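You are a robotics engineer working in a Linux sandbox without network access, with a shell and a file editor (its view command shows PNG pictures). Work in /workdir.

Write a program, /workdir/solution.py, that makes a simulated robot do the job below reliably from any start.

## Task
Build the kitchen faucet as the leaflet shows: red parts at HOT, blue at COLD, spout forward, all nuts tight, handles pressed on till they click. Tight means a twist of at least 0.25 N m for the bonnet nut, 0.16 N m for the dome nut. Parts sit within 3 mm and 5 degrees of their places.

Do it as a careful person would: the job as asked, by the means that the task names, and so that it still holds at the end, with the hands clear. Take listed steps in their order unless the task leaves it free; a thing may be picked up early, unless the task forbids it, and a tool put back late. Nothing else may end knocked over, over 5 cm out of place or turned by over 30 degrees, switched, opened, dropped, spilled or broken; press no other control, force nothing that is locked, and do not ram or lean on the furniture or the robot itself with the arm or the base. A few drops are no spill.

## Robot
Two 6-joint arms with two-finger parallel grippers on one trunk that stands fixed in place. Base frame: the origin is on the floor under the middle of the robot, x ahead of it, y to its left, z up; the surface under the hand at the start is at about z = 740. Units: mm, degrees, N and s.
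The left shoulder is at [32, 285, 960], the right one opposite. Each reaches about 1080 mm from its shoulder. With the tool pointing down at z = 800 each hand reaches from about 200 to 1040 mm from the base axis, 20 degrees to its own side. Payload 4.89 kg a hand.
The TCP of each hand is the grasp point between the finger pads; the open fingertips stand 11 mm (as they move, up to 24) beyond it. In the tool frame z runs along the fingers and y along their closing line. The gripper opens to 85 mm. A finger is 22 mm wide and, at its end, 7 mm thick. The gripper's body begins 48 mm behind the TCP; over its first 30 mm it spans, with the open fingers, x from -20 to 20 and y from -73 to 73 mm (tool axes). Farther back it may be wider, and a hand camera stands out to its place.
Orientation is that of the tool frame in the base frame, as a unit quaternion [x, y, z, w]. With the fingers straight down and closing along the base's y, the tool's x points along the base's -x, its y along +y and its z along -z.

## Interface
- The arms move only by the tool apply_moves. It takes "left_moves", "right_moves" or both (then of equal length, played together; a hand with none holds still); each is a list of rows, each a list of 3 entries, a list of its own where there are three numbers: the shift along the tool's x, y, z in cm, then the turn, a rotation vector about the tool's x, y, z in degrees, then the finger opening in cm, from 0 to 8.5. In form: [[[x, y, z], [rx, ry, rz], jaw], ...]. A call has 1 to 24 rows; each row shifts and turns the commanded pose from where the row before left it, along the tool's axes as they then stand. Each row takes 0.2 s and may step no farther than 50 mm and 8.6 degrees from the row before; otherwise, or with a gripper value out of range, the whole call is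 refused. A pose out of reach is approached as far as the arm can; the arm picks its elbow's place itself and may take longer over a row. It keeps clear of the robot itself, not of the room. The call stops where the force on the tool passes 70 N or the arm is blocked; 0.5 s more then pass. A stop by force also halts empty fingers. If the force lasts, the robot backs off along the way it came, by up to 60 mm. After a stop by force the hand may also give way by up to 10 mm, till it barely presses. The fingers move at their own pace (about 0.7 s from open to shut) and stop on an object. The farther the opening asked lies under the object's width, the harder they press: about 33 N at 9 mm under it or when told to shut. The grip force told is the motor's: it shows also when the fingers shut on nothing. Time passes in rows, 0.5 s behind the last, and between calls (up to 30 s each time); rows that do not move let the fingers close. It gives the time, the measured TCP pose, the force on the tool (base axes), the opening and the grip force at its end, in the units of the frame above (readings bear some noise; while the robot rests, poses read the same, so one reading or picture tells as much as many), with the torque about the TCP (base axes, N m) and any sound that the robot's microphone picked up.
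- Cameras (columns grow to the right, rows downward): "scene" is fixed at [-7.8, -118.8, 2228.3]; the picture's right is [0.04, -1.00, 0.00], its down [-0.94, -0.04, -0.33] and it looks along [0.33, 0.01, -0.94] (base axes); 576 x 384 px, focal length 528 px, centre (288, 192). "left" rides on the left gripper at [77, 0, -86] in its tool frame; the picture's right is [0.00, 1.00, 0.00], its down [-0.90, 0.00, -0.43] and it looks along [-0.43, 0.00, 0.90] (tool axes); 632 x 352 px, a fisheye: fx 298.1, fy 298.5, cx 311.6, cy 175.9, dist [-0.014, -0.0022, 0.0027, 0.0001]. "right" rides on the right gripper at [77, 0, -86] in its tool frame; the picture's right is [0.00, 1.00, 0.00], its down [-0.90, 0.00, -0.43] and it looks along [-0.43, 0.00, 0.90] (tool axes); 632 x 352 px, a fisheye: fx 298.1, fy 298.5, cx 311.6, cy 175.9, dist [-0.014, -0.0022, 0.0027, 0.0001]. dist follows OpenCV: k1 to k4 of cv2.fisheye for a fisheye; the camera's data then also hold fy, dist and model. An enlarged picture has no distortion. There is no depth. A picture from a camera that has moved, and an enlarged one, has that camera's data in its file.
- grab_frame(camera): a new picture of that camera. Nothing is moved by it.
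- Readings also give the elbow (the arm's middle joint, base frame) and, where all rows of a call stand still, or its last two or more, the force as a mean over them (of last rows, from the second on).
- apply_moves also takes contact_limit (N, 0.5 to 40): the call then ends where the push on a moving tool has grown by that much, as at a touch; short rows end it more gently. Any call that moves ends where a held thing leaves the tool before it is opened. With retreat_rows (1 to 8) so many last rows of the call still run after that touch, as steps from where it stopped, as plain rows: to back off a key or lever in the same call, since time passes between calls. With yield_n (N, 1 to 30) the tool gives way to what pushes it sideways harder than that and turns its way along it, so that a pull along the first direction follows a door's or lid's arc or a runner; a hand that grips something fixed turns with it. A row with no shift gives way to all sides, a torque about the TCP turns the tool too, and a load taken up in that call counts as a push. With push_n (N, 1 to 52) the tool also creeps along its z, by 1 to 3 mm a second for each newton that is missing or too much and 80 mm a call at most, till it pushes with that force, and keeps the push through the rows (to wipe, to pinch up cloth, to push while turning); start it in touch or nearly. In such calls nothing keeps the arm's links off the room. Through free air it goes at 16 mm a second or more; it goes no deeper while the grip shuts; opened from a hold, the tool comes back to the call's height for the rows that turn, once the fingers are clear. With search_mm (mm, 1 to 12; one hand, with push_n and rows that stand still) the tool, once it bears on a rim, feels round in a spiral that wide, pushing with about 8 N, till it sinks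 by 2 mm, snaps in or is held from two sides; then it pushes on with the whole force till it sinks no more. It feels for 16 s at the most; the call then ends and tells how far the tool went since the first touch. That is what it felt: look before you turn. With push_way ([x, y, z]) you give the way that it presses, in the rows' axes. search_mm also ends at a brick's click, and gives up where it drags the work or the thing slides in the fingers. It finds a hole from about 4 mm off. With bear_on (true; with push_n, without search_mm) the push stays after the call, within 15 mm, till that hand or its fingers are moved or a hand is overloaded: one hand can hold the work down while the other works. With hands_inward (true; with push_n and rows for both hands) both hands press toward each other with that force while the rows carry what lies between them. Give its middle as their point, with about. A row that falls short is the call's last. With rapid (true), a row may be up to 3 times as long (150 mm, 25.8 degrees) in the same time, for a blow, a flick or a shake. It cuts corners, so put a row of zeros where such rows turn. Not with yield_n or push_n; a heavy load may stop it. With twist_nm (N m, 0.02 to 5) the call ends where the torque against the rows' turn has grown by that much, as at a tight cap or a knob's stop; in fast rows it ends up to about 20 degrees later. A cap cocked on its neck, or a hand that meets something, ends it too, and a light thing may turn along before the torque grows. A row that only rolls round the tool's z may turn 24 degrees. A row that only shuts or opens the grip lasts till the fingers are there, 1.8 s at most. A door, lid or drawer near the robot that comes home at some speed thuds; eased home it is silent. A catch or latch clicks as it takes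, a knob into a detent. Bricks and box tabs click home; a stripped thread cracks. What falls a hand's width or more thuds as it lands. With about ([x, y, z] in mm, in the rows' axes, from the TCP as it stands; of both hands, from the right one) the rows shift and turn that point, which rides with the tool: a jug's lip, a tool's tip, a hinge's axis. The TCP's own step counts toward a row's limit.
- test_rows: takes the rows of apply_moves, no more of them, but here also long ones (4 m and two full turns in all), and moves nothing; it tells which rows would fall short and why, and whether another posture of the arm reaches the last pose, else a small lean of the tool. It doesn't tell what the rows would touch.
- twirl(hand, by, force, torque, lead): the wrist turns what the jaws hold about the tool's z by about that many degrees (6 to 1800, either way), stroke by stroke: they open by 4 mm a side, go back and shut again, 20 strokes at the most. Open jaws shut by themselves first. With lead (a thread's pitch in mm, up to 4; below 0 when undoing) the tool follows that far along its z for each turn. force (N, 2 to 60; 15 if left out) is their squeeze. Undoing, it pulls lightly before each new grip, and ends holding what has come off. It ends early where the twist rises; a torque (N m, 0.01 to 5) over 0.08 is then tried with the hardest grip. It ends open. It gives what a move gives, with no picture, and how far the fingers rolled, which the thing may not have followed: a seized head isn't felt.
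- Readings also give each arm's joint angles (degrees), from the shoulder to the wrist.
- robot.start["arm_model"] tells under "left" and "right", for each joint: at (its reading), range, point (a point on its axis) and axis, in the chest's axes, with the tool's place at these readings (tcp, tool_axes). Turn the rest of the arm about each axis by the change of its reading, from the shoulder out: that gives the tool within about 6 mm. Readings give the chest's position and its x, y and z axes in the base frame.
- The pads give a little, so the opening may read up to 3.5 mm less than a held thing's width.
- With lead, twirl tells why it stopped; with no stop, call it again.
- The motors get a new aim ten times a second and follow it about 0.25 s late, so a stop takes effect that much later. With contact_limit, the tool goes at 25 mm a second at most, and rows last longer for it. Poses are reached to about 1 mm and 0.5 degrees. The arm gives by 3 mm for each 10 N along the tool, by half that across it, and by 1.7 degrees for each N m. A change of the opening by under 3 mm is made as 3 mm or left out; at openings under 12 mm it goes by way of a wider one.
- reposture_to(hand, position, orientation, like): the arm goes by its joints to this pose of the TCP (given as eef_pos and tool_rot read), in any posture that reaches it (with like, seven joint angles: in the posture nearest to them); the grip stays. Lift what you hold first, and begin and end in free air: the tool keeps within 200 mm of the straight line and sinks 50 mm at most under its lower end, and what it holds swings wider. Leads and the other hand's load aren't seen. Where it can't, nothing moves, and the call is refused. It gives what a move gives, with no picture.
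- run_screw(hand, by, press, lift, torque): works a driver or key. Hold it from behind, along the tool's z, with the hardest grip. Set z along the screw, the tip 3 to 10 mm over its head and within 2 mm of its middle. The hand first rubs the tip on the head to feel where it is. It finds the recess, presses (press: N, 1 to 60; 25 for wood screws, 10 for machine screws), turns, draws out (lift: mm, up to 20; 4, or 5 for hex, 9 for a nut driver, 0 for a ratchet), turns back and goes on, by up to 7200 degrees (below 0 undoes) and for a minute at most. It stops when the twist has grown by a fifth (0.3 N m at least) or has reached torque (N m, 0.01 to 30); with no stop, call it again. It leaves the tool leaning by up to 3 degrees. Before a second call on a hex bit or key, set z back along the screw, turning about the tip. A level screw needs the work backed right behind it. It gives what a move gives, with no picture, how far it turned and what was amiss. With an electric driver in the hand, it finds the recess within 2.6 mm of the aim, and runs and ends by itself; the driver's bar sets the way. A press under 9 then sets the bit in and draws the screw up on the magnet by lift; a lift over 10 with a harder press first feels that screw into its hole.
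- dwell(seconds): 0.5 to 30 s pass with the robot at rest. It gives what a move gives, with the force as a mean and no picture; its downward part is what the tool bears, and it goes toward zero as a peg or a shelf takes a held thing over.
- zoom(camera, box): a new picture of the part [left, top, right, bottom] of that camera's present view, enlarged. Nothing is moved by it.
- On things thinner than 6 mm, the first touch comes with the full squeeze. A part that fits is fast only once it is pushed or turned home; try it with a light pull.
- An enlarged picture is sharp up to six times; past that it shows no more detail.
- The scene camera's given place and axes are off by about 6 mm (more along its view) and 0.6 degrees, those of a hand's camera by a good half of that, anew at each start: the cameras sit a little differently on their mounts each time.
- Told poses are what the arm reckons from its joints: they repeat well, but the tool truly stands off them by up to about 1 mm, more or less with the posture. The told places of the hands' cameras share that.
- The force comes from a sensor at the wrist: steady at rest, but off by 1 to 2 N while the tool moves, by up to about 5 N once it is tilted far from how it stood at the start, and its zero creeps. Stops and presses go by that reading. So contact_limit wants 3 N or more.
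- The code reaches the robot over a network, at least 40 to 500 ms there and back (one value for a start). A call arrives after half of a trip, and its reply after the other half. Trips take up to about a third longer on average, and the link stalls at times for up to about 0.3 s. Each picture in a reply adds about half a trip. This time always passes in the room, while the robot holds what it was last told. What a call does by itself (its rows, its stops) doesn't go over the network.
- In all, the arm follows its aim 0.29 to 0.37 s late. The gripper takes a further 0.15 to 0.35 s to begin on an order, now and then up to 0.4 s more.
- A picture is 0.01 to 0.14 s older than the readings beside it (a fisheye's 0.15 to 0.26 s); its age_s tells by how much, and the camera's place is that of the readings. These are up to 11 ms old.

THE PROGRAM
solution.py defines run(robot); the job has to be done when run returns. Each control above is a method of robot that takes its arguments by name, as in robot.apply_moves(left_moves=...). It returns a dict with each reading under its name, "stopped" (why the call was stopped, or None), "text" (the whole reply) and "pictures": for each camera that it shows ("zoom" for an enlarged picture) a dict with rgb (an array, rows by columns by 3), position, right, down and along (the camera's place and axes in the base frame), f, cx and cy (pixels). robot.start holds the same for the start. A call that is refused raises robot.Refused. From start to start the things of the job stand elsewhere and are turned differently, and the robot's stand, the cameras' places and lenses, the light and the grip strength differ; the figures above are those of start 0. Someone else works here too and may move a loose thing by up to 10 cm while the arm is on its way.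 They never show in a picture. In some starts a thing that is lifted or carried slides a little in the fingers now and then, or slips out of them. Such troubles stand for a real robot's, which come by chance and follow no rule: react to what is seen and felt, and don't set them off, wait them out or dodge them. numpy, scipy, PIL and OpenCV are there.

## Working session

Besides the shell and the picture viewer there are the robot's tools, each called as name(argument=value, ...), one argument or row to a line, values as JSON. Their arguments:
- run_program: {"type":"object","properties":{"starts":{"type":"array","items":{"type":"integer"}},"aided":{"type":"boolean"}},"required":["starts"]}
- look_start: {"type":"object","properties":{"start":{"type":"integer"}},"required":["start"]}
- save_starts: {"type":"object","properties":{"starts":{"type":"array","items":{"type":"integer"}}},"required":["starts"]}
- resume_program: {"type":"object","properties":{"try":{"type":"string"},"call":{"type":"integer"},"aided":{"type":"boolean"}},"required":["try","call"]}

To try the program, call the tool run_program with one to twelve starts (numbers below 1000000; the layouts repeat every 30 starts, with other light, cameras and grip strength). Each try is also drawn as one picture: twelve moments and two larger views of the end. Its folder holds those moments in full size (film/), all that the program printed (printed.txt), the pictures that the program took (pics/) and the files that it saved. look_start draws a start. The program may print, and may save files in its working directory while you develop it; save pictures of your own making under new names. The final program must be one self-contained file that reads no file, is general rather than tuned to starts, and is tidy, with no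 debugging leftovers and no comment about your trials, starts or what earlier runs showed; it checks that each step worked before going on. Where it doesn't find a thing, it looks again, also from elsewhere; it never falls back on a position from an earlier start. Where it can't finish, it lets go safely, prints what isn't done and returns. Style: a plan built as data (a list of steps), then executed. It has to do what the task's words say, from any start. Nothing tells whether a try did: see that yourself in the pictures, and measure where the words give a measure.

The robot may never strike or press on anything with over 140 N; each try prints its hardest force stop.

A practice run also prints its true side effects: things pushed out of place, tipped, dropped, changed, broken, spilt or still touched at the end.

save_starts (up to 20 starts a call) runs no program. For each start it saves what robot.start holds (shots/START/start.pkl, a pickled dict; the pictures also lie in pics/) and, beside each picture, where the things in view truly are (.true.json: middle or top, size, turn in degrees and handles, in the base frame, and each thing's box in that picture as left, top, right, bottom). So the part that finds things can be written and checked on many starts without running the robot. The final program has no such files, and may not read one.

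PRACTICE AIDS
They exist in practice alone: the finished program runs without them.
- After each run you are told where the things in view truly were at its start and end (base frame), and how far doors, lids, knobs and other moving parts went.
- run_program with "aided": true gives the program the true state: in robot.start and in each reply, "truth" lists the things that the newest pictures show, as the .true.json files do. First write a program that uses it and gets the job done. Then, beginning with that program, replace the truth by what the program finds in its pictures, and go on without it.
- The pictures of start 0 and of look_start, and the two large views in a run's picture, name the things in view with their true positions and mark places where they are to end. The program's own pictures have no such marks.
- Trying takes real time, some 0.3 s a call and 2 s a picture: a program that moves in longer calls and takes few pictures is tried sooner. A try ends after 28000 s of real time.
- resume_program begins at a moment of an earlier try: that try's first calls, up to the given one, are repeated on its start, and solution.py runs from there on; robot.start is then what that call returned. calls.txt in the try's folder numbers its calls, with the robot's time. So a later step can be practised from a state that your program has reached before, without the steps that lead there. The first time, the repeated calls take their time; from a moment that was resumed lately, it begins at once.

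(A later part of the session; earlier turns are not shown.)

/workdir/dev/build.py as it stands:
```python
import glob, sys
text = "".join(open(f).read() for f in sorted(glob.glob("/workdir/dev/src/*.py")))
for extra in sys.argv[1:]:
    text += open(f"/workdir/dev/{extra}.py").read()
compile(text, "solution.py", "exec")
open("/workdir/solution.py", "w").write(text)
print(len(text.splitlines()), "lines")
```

```bash
cd /workdir && ls runs | tail -5 && wc -l dev/src/* && python3 dev/build.py trace && wc solution.py && cat dev/trace.py
```

```text
015_start17
015_start18
015_start19
016_start0
017_start0
  133 dev/src/00_head.py
  201 dev/src/10_hand.py
  191 dev/src/20_shapes.py
   26 dev/src/25_parts.py
  105 dev/src/28_chart.py
   44 dev/src/30_calib.py
  266 dev/src/35_room.py
  147 dev/src/40_motion.py
  102 dev/src/45_grips.py
  385 dev/src/50_job.py
   66 dev/src/60_plan.py
 1666 total
1787 lines
 1787 10257 88392 solution.py


# ---------------------------------------------------------------- development trace
import os, pickle, time, traceback
np.set_printoptions(precision=1, suppress=True, linewidth=250)
NOW = {"t": 0.0, "calls": 0, "truth": {}, "pics": 0}
SHOTS = []


def say(*words):
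    print(f"[{NOW['t']:.0f}s c{NOW['calls']}]", *words, flush=True)


def show(p):
    return f"{p.place} tilt {p.tilt:.1f} m {p.match:.2f}"


def true_near(name, place):
    ts = NOW["truth"].get(name, [])
    if not ts:
        return ""
    t = min(ts, key=lambda t: gap(t["centre"], place))
    return f"true {t['centre']} tilt {t['tilt']}"


class Traced:
    def __init__(self, robot):
        self.robot, self.start, self.Refused = robot, robot.start, robot.Refused

    def __getattr__(self, name):
        def call(**kw):
            NOW["calls"] += 1
            try:
                r = getattr(self.robot, name)(**kw)
            except self.robot.Refused as e:
                say("REFUSED", name, str(e)[:200]); raise
            NOW["t"] = r.get("time_s", NOW["t"]) or NOW["t"]
            if r.get("truth"):
                seen = {}
                for t in r["truth"]:
                    seen.setdefault(t["name"], []).append(t)
                NOW["truth"].update(seen)
            if name == "test_rows" and "fall short" in r["text"]:
                say("   test:", r["text"][:170])
            elif name == "twirl" or r.get("stopped") and "force on the tool changed" not in r["stopped"]:
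                say("   stop:", name, str(r["stopped"])[:170], *[l for l in r["text"].split("\n") if l.startswith(("fingers rolled", "strokes"))])
            for line in r["text"].split("\n"):
                if line.startswith("heard"):
                    say("   ", line)
            return r
        return call


def trace(owner, name, report):
    get = owner.get if isinstance(owner, dict) else lambda k: owner.__dict__[k]
    inner = get(name)
    static = isinstance(inner, staticmethod)
    f = inner.__func__ if static else inner

    def outer(*a, **k):
        t = time.process_time()
        r = f(*a, **k)
        text = report(r, *a, **k)
        if text:
            say(text, f"(cpu {time.process_time() - t:.0f})" if time.process_time() - t > 8 else "")
        return r
    if isinstance(owner, dict):
        owner[name] = outer
    else:
        setattr(owner, name, staticmethod(outer) if static else outer)


def shot(view, hand, point, radius):
    view.tag = len(SHOTS)
    SHOTS.append(dict(call=NOW["calls"], hand=hand.name, mount=hand.mount, opening=view.opening, point=point,
                      held=hand.load and (hand.load.name, hand.held.place, hand.held.axes)))


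def tags(views):
    return "v" + ",".join(str(v.tag) for v in views)


G = globals()
trace(Hand, "look", shot)
trace(G, "solve_mount", lambda r, s: f"  mount {np.round(r * 100)} from {len(s)}")
trace(Room, "read_parts", lambda r, room, c: "  chart " + " ".join(f"{k}{p.place[:2]}{p.match:.2f}" for k, p in room.furniture.items()) + " | " + " ".join(
    f"{t.part.name.replace(' ', '_') if t.part else 'STRAY'}{t.pose.place[:2].round()}{t.pose.match:.2f}" for t in room.loose))
trace(Job, "inspect", lambda r, j, part, g: true_near(part.name, r[0].place) and f"  inspect {true_near(part.name, r[0].place)}")
trace(Job, "straddle", lambda r, j, th, v, o: f"  straddle {r.name} {show(th.pose)} tool {r.place} yaw {yaw_of(r.axes):.0f} tilt {angle_between(r.pose.axis, -UP):.0f} jaw {r.jaw:.0f} v{len(SHOTS) - 1}")
trace(Job, "grasp", lambda r, j, *a: f"  grasp open {r.opening} held {r.held.place} m {r.held.match:.2f} slant {angle_between(r.held.axis, -UP):.0f} able {[h.name for h in j.able]}")
trace(Job, "set_down", lambda r, j, h: f"  set down {show(j.room.loose[-1].pose)} tool tilt {angle_between(h.pose.axis, -UP):.0f} yaw {yaw_of(h.axes):.0f}")
trace(Job, "sight_seat", lambda r, j, h, f: f"  seat {j.room.seats[f.seat]} yaw {yaw_of(h.axes):.0f} v{len(SHOTS) - 1}")
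trace(Job, "watch", lambda r, j, h: f"   watch {show(r)} held {h.held.place} v{len(SHOTS) - 1}")
trace(Job, "lower", lambda r, h, level: f"  lower {'ok' if r else 'STUCK'} {h.load_pose.place}")
trace(Job, "sits", lambda r, j, f, level: f"  sits {r} {true_near(f.part.name, j.room.seats[f.seat])}")
trace(G, "fit_pose", lambda r, s, p, v: f"   fit {show(r)} {tags(v)}")
trace(G, "fit_swing", lambda r, p, v: f"   swing {show(r)} off {wrap(heading(r.axes[:, 0]) - heading(p.axes[:, 0])):.1f} {tags(v)}")
trace(G, "search_pose", lambda r, part, spot, v, g: f"   search {show(r)}")
trace(Pilot, "approach", lambda r, p, o, *a: None if r else f"  NO OPTION of {len(o)}")
_carry_out, _run = carry_out, run


def carry_out(job, title, *rest):
    say("==", title)
    NOW["job"] = job
    with open("states.pkl", "ab") as f:
        room = job.room
        pickle.dump(dict(title=title, call=NOW["calls"], mounts=[h.mount for h in job.hands], jaws=[h.jaw for h in job.hands],
                         furniture={k: (p.place, p.axes) for k, p in room.furniture.items()}, seats=dict(room.seats),
                         loose=[(t.part and t.part.name, t.pose.place, t.pose.axes) for t in room.loose]), f)
    return _carry_out(job, title, *rest)


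def run(robot):
    began = time.time()
    try:
        _run(Traced(robot))
    except Exception:
        print(traceback.format_exc()[-1500:])
    pickle.dump(SHOTS, open("shots.pkl", "wb"))
    say(f"end; real {time.time() - began:.0f} cpu {time.process_time():.0f} pictures {len(SHOTS)}")
```

```bash
cd /workdir && cat dev/src/00_head.py dev/src/10_hand.py dev/src/20_shapes.py
```

```text
"""Builds the kitchen faucet as its leaflet shows.

Lengths are in mm, angles in degrees, forces in N; places are in the base frame.
"""
import contextlib
import functools
import heapq
import itertools
from dataclasses import dataclass, field

import cv2
import numpy as np
from scipy import ndimage
from scipy.optimize import least_squares
from scipy.spatial.transform import Rotation

TABLE = 740.0
UP = np.array([0.0, 0.0, 1.0])
DOWNWARD = np.diag([-1.0, 1.0, -1.0])


class Setback(Exception):
    """Something did not work out; the step may be tried again."""


# ---------------------------------------------------------------- geometry

def turn(vector):
    """Rotation matrix of a rotation vector."""
    return Rotation.from_rotvec(np.asarray(vector, float), degrees=True).as_matrix()


def turn_of(matrix):
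    return Rotation.from_matrix(matrix).as_rotvec(degrees=True)


def unit(vector):
    vector = np.asarray(vector, float)
    return vector / np.maximum(np.linalg.norm(vector, axis=-1, keepdims=True), 1e-9)


def wrap(angle):
    return (angle + 180.0) % 360.0 - 180.0


def heading(vector):
    return np.degrees(np.arctan2(vector[..., 1], vector[..., 0]))


def angle_between(a, b):
    return np.degrees(np.arccos(np.clip(np.sum(unit(a) * unit(b), -1), -1.0, 1.0)))


def swing(a, b, short=0.0):
    """The least rotation that takes direction a to direction b, or to within short of it."""
    axis = np.cross(a, b)
    if np.linalg.norm(axis) < 1e-6:
        axis = np.cross(a, [0.6, 0.48, 0.64])
    return turn(unit(axis) * max(angle_between(a, b) - short, 0.0))


def at(place, z):
    return np.array([place[0], place[1], z], float)


def gap(a, b):
    """Level distance between places."""
    return np.linalg.norm(np.asarray(a)[..., :2] - np.asarray(b)[..., :2], axis=-1)


def ramp(values, start, end):
    return np.clip((values - start) / (end - start), 0.0, 1.0)


def subdivided(line, step):
    """The points of a line, with more between them so that none is over a step from the next."""
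    pieces = [np.linspace(a, b, int(np.linalg.norm(b - a) / step) + 1, endpoint=False) for a, b in zip(line, line[1:])]
    return np.vstack(pieces + [line[-1:]])


def level_grid(middle, half_x, half_y, step, z, yaw=0.0):
    """Points of a level rectangle, rows along its x and columns along its y."""
    x, y = np.meshgrid(np.arange(-half_x, half_x + 1e-6, step), np.arange(-half_y, half_y + 1e-6, step),
                       indexing="ij")
    return at(middle, z) + np.stack([x, y, np.zeros_like(x)], -1) @ turn(UP * yaw).T


def tool(yaw=0.0, lean=0.0):
    """Tool axes with the fingers down; a lean swings their tips away from the camera's side."""
    return turn(UP * yaw) @ turn([0.0, -lean, 0.0]) @ DOWNWARD


def yaw_of(axes):
    """How far tool axes are turned about the vertical, whatever their lean."""
    x, z = axes[..., 0], axes[..., 2]
    return heading(-x - x[..., 2:] * (z - UP) / np.maximum(1 - z[..., 2:], 1e-6))


@dataclass
class Pose:
    """Place and axes of a tool or of a shape's foot; match is how well pictures bore it out."""
    place: np.ndarray
    axes: np.ndarray = field(default_factory=lambda: np.eye(3))
    match: float = 0.0

    @property
    def axis(self):
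        return self.axes[:, 2]

    @property
    def tilt(self):
        return angle_between(self.axis, UP)

    @property
    def inverse(self):
        return self.relative(Pose(np.zeros(3)))

    def apply(self, points):
        return self.place + np.asarray(points, float) @ self.axes.T

    def local(self, points):
        return (points - self.place) @ self.axes

    def carrying(self, inner):
        """A pose that is given in this one's axes, in the base frame."""
        return Pose(self.apply(inner.place), self.axes @ inner.axes, inner.match)

    def relative(self, outer):
        """A pose of the base frame in this one's axes."""
        return Pose(self.local(outer.place), self.axes.T @ outer.axes, outer.match)

    def moved(self, twist):
        return Pose(self.place + twist[:3], turn(np.degrees(twist[3:])) @ self.axes, self.match)


# ---------------------------------------------------------------- pictures

CAMERA_PLACE = np.array([76.7, 0.0, -86.1])
CAMERA_AXES = turn([0.0, -25.5, 0.0]) @ np.array([[0.0, -1.0, 0.0], [1.0, 0.0, 0.0], [0.0, 0.0, 1.0]])


def sample(image, pixels):
    pixels = pixels.astype(np.float32)
    return cv2.remap(image, pixels[..., 0], pixels[..., 1], cv2.INTER_LINEAR, borderMode=cv2.BORDER_REPLICATE)


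class View:
    """An enlarged picture of a hand camera, with the hand's pose and opening."""

    def __init__(self, picture, opening, mount):
        self.rgb = np.asarray(picture["rgb"])
        self.focal = picture["f"]
        self.middle = np.array([picture["cx"], picture["cy"]]) - 0.5
        u, _, v = np.linalg.svd(np.array([picture[key] for key in ("right", "down", "along")]).T)
        self.tool_axes = u @ v @ CAMERA_AXES.T
        self.tool_place = np.array(picture["position"]) - self.tool_axes @ CAMERA_PLACE
        self.opening = opening
        self.blurred = {}
        self.mount_at(mount)

    def smoothed(self, sigma):
        """The picture's square root, which evens out light and shade, blurred by about sigma."""
        level = round(2 * np.log2(sigma))
        if level not in self.blurred:
            self.blurred[level] = cv2.GaussianBlur(np.sqrt(self.rgb + np.float32(10)), (0, 0), 2 ** (level / 2))
        return self.blurred[level]

    def mount_at(self, mount):
        """Places the camera on the tool, given its shift and turn from the drawing."""
        self.place = self.tool_place + self.tool_axes @ (CAMERA_PLACE + mount[:3])
        self.axes = self.tool_axes @ turn(mount[3:]) @ CAMERA_AXES

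    def project(self, points):
        local = (points - self.place) @ self.axes
        return self.middle + self.focal * local[..., :2] / np.maximum(local[..., 2:], 1e-3)

    def on_level(self, pixels, z):
        """Where the rays through the pixels meet the height z."""
        flat = (np.asarray(pixels, float) - self.middle) / self.focal
        rays = np.concatenate([flat, np.ones_like(flat[..., :1])], -1) @ self.axes.T
        return self.place + rays * (z - self.place[2]) / rays[..., 2:]


# ---------------------------------------------------------------- hands

def tip_length(opening):
    """How far the fingertips stand beyond the TCP."""
    return float(np.interp(opening, [10, 20, 30, 40, 50, 60, 70, 85],
                           [24.6, 24.4, 23.8, 22.8, 21.2, 19.2, 16.5, 11.1]))


class Hand:
    """One arm with its gripper and camera.

    aim: the pose that it was last told, about which the joints' steps scatter the tool.
    held: the pose of its load in the tool's axes.
    """

    def __init__(self, robot, name):
        self.robot, self.name = robot, name
        self.side = 1.0 if name == "left" else -1.0
        self.lens = robot.start["pictures"][name]
        self.base = np.array(robot.start["arm_model"][name]["point"][0])
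        self.mount = np.zeros(6)
        self.jaw = 85.0
        self.load = self.held = None
        self.clicks = 0
        self.read(robot.start)

    def read(self, reply):
        self.place = np.array(reply[self.name + "_eef_pos"], float)
        self.axes = Rotation.from_quat(reply[self.name + "_tool_rot"]).as_matrix()
        self.opening = reply[self.name + "_opening"]
        self.clicks += "snap" in reply["text"]
        self.aim = self.pose
        return reply

    def expect(self, aim):
        """Takes a pose for the aim unless the readings speak against it."""
        if np.linalg.norm(aim.place - self.place) < 2.5 and np.linalg.norm(turn_of(aim.axes.T @ self.axes)) < 0.6:
            self.aim = aim

    @property
    def pose(self):
        return Pose(self.place, self.axes)

    @property
    def load_pose(self):
        return self.pose.carrying(self.held)

    @property
    def gripping(self):
        return self.opening > self.jaw + 1.0

    def wrist(self, places, axes):
        """The wrist's middle, its distance from the arm's base, and the heading of the arm's plane."""
        wrists = places - 142.0 * axes[..., 2]
        radius = gap(wrists, self.base)
        return wrists, radius, heading(wrists - self.base) + self.side * np.degrees(np.arcsin(np.minimum(133 / radius, 1)))

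    def twist(self, places, axes):
        """How far the wrist stands from the middle of its range."""
        return wrap(yaw_of(axes) - self.wrist(places, axes)[2])

    def strain(self, places, axes):
        """A cost that rises toward the arm's limits; above 20 they are probably passed."""
        wrists, radius, _ = self.wrist(places, axes)
        tilt, twist = angle_between(axes[..., 2], -UP), np.abs(self.twist(places, axes))
        spares = [(radius - np.interp(wrists[..., 2], [900, 1000], [280, 215])) / 25, (905 - radius) / 50,
                  (169 - 0.4 * tilt - twist) / 25]
        return sum(2 * ramp(spare, 1, 0) + 25 * (spare < 0) - 10 * np.minimum(spare, 0) for spare in spares)

    def between(self, start, end, places, shares):
        """Tool axes on the way between two poses, such that the wrist stays within its range."""
        twists = [self.twist(pose.place, pose.axes) for pose in (start, end)]
        upright = [turn(-UP * yaw_of(pose.axes)) @ pose.axes for pose in (start, end)]
        tilt = turn_of(upright[0].T @ upright[1])
        planes = np.array([self.wrist(pose.place, pose.axes)[2] - self.wrist(pose.place, DOWNWARD)[2]
                           for pose in (start, end)])
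        yaws = self.wrist(places, DOWNWARD)[2] + np.interp(shares, [0, 1], twists + planes)
        return turn(yaws[:, None] * UP) @ upright[0] @ turn(shares[:, None] * tilt)

    def rows(self, stops, stride, swivel=8.0):
        """Rows that lead straight from each pose of stops to the next."""
        rows, last = [], self.aim
        for stop in stops:
            shift, spin = stop.place - last.place, turn_of(last.axes.T @ stop.axes)
            count = int(np.ceil(max(np.linalg.norm(shift) / stride, np.linalg.norm(spin) / swivel, 0.5)))
            for k in range(count):
                axes = last.axes @ turn(spin * k / count)
                rows.append([(shift @ axes / count / 10).tolist(), (spin / count).tolist(), self.jaw / 10])
            last = stop
        return rows

    def reaches(self, stops):
        sparse = stops[:-2:len(stops) // 14 + 1] + stops[-2:]
        try:
            reply = self.robot.test_rows(**{self.name + "_moves": self.rows(sparse, 1000.0, 170.0)})
        except self.robot.Refused:
            return False
        return "fall short" not in reply["text"]

    def play(self, rows, **options):
        for first in range(0, len(rows), 24):
            reply = self.read(self.robot.apply_moves(**{self.name + "_moves": rows[first:first + 24]}, **options))
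            if self.load and not self.gripping:
                raise Setback(f"the {self.load.name} slipped out of the {self.name} hand")
            if reply["stopped"]:
                break
        return reply

    def still(self, count):
        return [[[0, 0, 0], [0, 0, 0], self.jaw / 10]] * count

    def follow(self, stops, stride=45.0, leeway=6.0):
        """Moves through free air and comes to rest at the last pose."""
        reply = self.play(self.rows(stops, stride) + self.still(2))
        if reply["stopped"]:
            raise Setback(f"the {self.name} hand was stopped: {reply['stopped']}")
        if np.linalg.norm(self.place - stops[-1].place) > leeway:
            raise Setback(f"the {self.name} hand fell short")
        self.expect(stops[-1])

    def shift(self, vector):
        self.follow([Pose(self.aim.place + vector, self.aim.axes)], 15.0, leeway=25.0)

    def feel(self, vector, limit=4.0):
        """Moves slowly till a touch; tells whether there was one."""
        start, way = self.aim, unit(vector)
        touched = self.play(self.rows([Pose(start.place + vector, start.axes)], 3.0), contact_limit=limit)["stopped"]
        self.expect(Pose(start.place + (way * (way @ (self.place - start.place)) if touched else vector), start.axes))
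        return bool(touched)

    def set_jaw(self, opening):
        aim, self.jaw = self.aim, float(np.clip(opening, 0.0, 85.0))
        self.play(self.still(1))
        self.expect(aim)

    def look(self, point, radius):
        """An enlarged picture that shows about that radius round a point."""
        axes = self.axes @ turn(self.mount[3:]) @ CAMERA_AXES
        local = (point - self.place - self.axes @ (CAMERA_PLACE + self.mount[:3])) @ axes
        off_axis = np.arctan2(np.hypot(*local[:2]), local[2])
        middle = np.array([self.lens["cx"], self.lens["cy"]]) + self.lens["f"] * off_axis * unit(local[:2])
        half = max(self.lens["f"] * np.arctan(radius / np.linalg.norm(local)), 52.0)
        size = np.array(self.lens["rgb"].shape[1::-1])
        half = np.minimum(half, size / 2)
        middle = np.clip(middle, half, size - half)
        box = [int(round(edge)) for edge in (*(middle - half), *(middle + half))]
        picture = self.robot.zoom(camera=self.name, box=box)["pictures"]["zoom"]
        view = View(picture, self.opening, self.mount)
        self.place, self.axes = view.tool_place, view.tool_axes
        self.aim = Pose(0.6 * self.aim.place + 0.4 * self.place, self.axes)
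        return view


# ---------------------------------------------------------------- shapes and their fit to pictures

def directions(count):
    """Unit vectors spread evenly over the sphere, from the top down."""
    z, angles = np.linspace(1, -1, count), 2.39996 * np.arange(count)
    return np.stack([np.sqrt(1 - z ** 2) * np.cos(angles), np.sqrt(1 - z ** 2) * np.sin(angles), z], -1)


class Shape:
    """A turned part.

    outline: its section as (radius, height), from the foot outward and up.
    circles: the sharp edges and colour borders that show in pictures.
    tube: points (x, y, z, radius) along a pipe that is joined to it.
    """
    GRAIN = 0.1

    def __init__(self, outline, circles, tube=(), spacing=2.0):
        self.outline = np.array(outline, float)
        self.circles, self.spacing = circles, spacing
        self.radius, self.height = self.outline.max(0)
        section = np.zeros((int(self.height / self.GRAIN) + 3, int(self.radius / self.GRAIN) + 3), np.uint8)
        cv2.fillPoly(section, [np.round(self.outline / self.GRAIN + [0, 1]).astype(np.int32)], 1)
        self.section = cv2.erode(section, np.ones((5, 5))) > 0
        self.tube = np.array(tube, float).reshape(-1, 4)
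        self.skeleton = np.vstack([[0, 0, self.height / 2], subdivided(self.tube, 8.0)[:, :3]])
        self.middle = (self.skeleton.min(0) + self.skeleton.max(0)) / 2
        self.size = float(np.linalg.norm(self.surface(3.0) - self.middle, axis=-1).max())

    @functools.cache
    def surface(self, step):
        """Points all over the shape, about a step apart."""
        section = subdivided(np.vstack([self.outline, self.outline[:1]]), step)
        angles = np.linspace(0, 2 * np.pi, int(2 * np.pi * self.radius / step), endpoint=False)
        points = [np.stack(np.broadcast_arrays(r * np.cos(angles), r * np.sin(angles), z), -1) for r, z in section]
        ball = directions(int(1000 / step ** 2))
        return np.vstack(points + [core[:3] + core[3] * ball for core in subdivided(self.tube, 2 * step)])

    def contains(self, points):
        rows = np.clip(points[..., 2] / self.GRAIN + 1, 0, self.section.shape[0] - 1).astype(int)
        columns = np.hypot(points[..., 0], points[..., 1]) / self.GRAIN
        inside = self.section[rows, np.minimum(columns, self.section.shape[1] - 1).astype(int)]
        for a, b in zip(self.tube, self.tube[1:]):
            share = np.clip((points - a[:3]) @ (b - a)[:3] / np.sum((b - a)[:3] ** 2), 0, 1)[..., None]
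            nearest = a + share * (b - a)
            inside |= np.linalg.norm(points - nearest[..., :3], axis=-1) < nearest[..., 3] - 0.7
        return inside

    def edges(self, eye):
        """Points and tangents of the edges that show from a place, all in the shape's axes."""
        points, tangents = [], []
        for radius, z in self.circles:
            angles = np.linspace(0, 2 * np.pi, max(16, int(2 * np.pi * radius / self.spacing)), endpoint=False)
            cos, sin = np.cos(angles), np.sin(angles)
            points.append(np.stack([radius * cos, radius * sin, np.full_like(cos, z)], -1))
            tangents.append(np.stack([-sin, cos, 0 * cos], -1))
        walls = [(np.array([0, 0, a[1], a[0]]), np.array([0, 0, b[1], b[0]]))
                 for a, b in zip(self.outline, self.outline[1:]) if b[1] - a[1] > 2.5 and a[0] == b[0]]
        for a, b in walls + list(zip(self.tube, self.tube[1:])):
            along = unit((b - a)[:3])
            count = max(1, int(np.linalg.norm((b - a)[:3]) / self.spacing))
            core = a + (b - a) * ((np.arange(count) + 0.5) / count)[:, None]
            toward = eye - core[0, :3]
            toward -= along * (toward @ along)
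            sine = core[:, 3:] / max(np.linalg.norm(toward), 1e-6)
            if sine.max() < 0.9:
                for way in (1, -1):
                    outward = sine * unit(toward) + way * np.sqrt(1 - sine ** 2) * np.cross(along, unit(toward))
                    points.append(core[:, :3] + core[:, 3:] * outward)
                    tangents.append(np.tile(along, (count, 1)))
        points, tangents = np.concatenate(points), np.concatenate(tangents)
        sight = points[:, None] + unit(eye - points)[:, None] * np.geomspace(0.4, 70, 26)[:, None]
        shown = ~self.contains(sight).any(1)
        return points[shown], tangents[shown]


def finger_boxes(opening):
    """The gripper as boxes (low corner, high corner) in the tool's axes."""
    tip, half = tip_length(opening), opening / 2
    right = [([-11.5, half, tip - 40], [11.5, half + 7.5, tip]),
             ([-11.5, half + 7, tip - 45], [11.5, half + 15.5, tip - 7]),
             ([-19.5, half + 4, -60], [19.5, min(half + 30, 73), tip - 36])]
    left = [([a[0], -b[1], a[2]], [b[0], -a[1], b[2]]) for a, b in right]
    return np.array(right + left + [([-38, -64, -110], [30, 64, -50])])


def shown_in(view, points, margin=1.0):
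    """Which points lie in the picture and not behind the gripper."""
    pixels = view.project(points)
    shown = np.all((pixels > 3) & (pixels < np.array(view.rgb.shape[1::-1]) - 4), axis=-1)
    eye = (view.place - view.tool_place) @ view.tool_axes
    rays = (points - view.place) @ view.tool_axes
    rays = np.where(np.abs(rays) < 1e-6, 1e-6, rays)
    for low, high in finger_boxes(view.opening):
        a, b = (low - margin - eye) / rays, (high + margin - eye) / rays
        enter, leave = np.minimum(a, b).max(-1), np.maximum(a, b).min(-1)
        shown &= ~((enter < leave) & (enter < 1) & (leave > 0))
    return shown


def edge_profiles(shape, pose, views, offsets):
    """Edge strength across every shown edge point, and how each point moves with a twist of the pose."""
    strengths, slopes = [], []
    step = offsets[1] - offsets[0]
    for view in views:
        points, tangents = shape.edges(pose.local(view.place))
        points, tangents = pose.apply(points), tangents @ pose.axes.T
        shown = shown_in(view, points)
        if not shown.any():
            continue
        points, tangents = points[shown], tangents[shown]
        across = unit(np.cross(tangents, points - view.place))
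        pixel = np.linalg.norm(pose.place - view.place) / view.focal
        image = view.smoothed(max(0.9, 0.8 * step / pixel))
        lines = points[:, None] + across[:, None] * offsets[:, None]
        colours = sum(sample(image, view.project(lines + shift * pixel * tangents[:, None]))
                      for shift in (-2.5, 0.0, 2.5)) / 3
        change = np.linalg.norm(np.gradient(colours, axis=1), axis=-1) * max(1.0, pixel / step)
        strengths.append(change / (change + 0.1))
        slopes.append(np.hstack([across, np.cross(points - pose.place, across)]))
    if not strengths:
        return np.zeros((1, len(offsets))), np.zeros((1, 6))
    return np.concatenate(strengths), np.concatenate(slopes)


@functools.lru_cache(8)
def edge_maps(view, shrink):
    """Edge strength in eight directions over a shrunk picture; smooth shading counts for nothing."""
    image = cv2.resize(view.smoothed(max(0.9, 0.8 * shrink)), None, fx=1 / shrink, fy=1 / shrink)
    down, right = np.gradient(image, axis=(0, 1))
    changes = np.array([np.linalg.norm(right * np.cos(angle) + down * np.sin(angle), axis=-1)
                        for angle in np.arange(8) * np.pi / 8])
    changes = np.maximum(changes - 0.5 * np.roll(changes, 4, 0), 0)
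    strengths = changes / (changes + 0.1)
    return np.pad(strengths - ndimage.grey_opening(strengths, size=(1, 7, 7)), [(0, 0), (1, 1), (1, 1)])


def slide(shape, pose, views, reach, rise=0.0, ground=None):
    """The best shift of a pose: level within reach, up or down within rise, or along a ground."""
    step = max(0.4, (reach + rise) / 16) if reach < 25 else 1.6
    shifts = level_grid([0, 0], reach, reach, step, 0.0).reshape(-1, 3)
    shifts = np.vstack([shifts + UP * z for z in np.linspace(-rise, rise, 2 * int(0.4 * rise / step) + 1)])
    if ground:
        shifts[:, 2] += ground.under(pose.place + shifts) - ground.under(pose.place)
    scores, count = np.zeros(len(shifts)), 0
    for view in views:
        points, tangents = shape.edges(pose.local(view.place))
        points, tangents = pose.apply(points), tangents @ pose.axes.T
        shown = np.flatnonzero(shown_in(view, points))
        shown = shown[::len(shown) // 150 + 1]
        points, tangents = points[shown], tangents[shown]
        shrink = max(1, round(step * view.focal / np.linalg.norm(pose.place - view.place)))
        maps = edge_maps(view, shrink)
        ways = np.round(heading(view.project(points + tangents) - view.project(points)) / 22.5 + 4).astype(int) % 8
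        pixels = np.clip((view.project(points + shifts[:, None]) + 0.5) / shrink + 1, 0, np.array(maps.shape[:0:-1]) - 1)
        scores += maps[ways, pixels[..., 1].astype(int), pixels[..., 0].astype(int)].sum(1)
        count += len(points)
    return Pose(pose.place + shifts[scores.argmax()], pose.axes, float(scores.max()) / max(count, 1))


LEVEL = np.eye(6)[:2]
SHIFT = np.eye(6)[:3]
FREE = np.eye(6)


def refine(shape, pose, views, freedom=LEVEL, windows=(1.2, 0.8, 0.5, 0.35)):
    """Draws a pose onto the nearest edges, moving it only by the twists in freedom."""
    damping = np.diag(np.abs(freedom) @ [0.02, 0.02, 0.02, 20, 20, 20])
    pixel = min(np.linalg.norm(pose.place - view.place) / view.focal for view in views)
    for window in windows:
        window = max(window, 1.2 * pixel)
        offsets = np.linspace(-3 * window, 3 * window, 31)
        strengths, slopes = edge_profiles(shape, pose, views, offsets)
        peaks = strengths - ndimage.grey_opening(strengths, size=(1, 21))
        peaks *= strengths >= ndimage.maximum_filter1d(strengths, 3, axis=1)
        peaks[:, [0, -1]] = 0
        slopes, twist, rows = slopes @ freedom.T, np.zeros(len(freedom)), np.arange(len(peaks))
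        for _ in range(8):
            pulls = peaks * np.exp(-0.5 * ((offsets - (slopes @ twist)[:, None]) / window) ** 2)
            best = pulls.argmax(1)
            before, on, after = (strengths[rows, np.clip(best + k, 0, 30)] for k in (-1, 0, 1))
            fraction = 0.5 * (after - before) / np.maximum(2 * on - before - after, 1e-6)
            targets = offsets[best] + np.clip(fraction, -0.5, 0.5) * (offsets[1] - offsets[0])
            errors = targets - slopes @ twist
            weights = pulls[rows, best] / (1 + (2 * errors / window) ** 2)
            twist = np.linalg.solve(slopes.T * weights @ slopes + damping, slopes.T * weights @ targets)
        pose = pose.moved(twist @ freedom)
    pose.match = float(np.mean((peaks[rows, best] > 0.2) & (np.abs(errors) < window)))
    return pose
```

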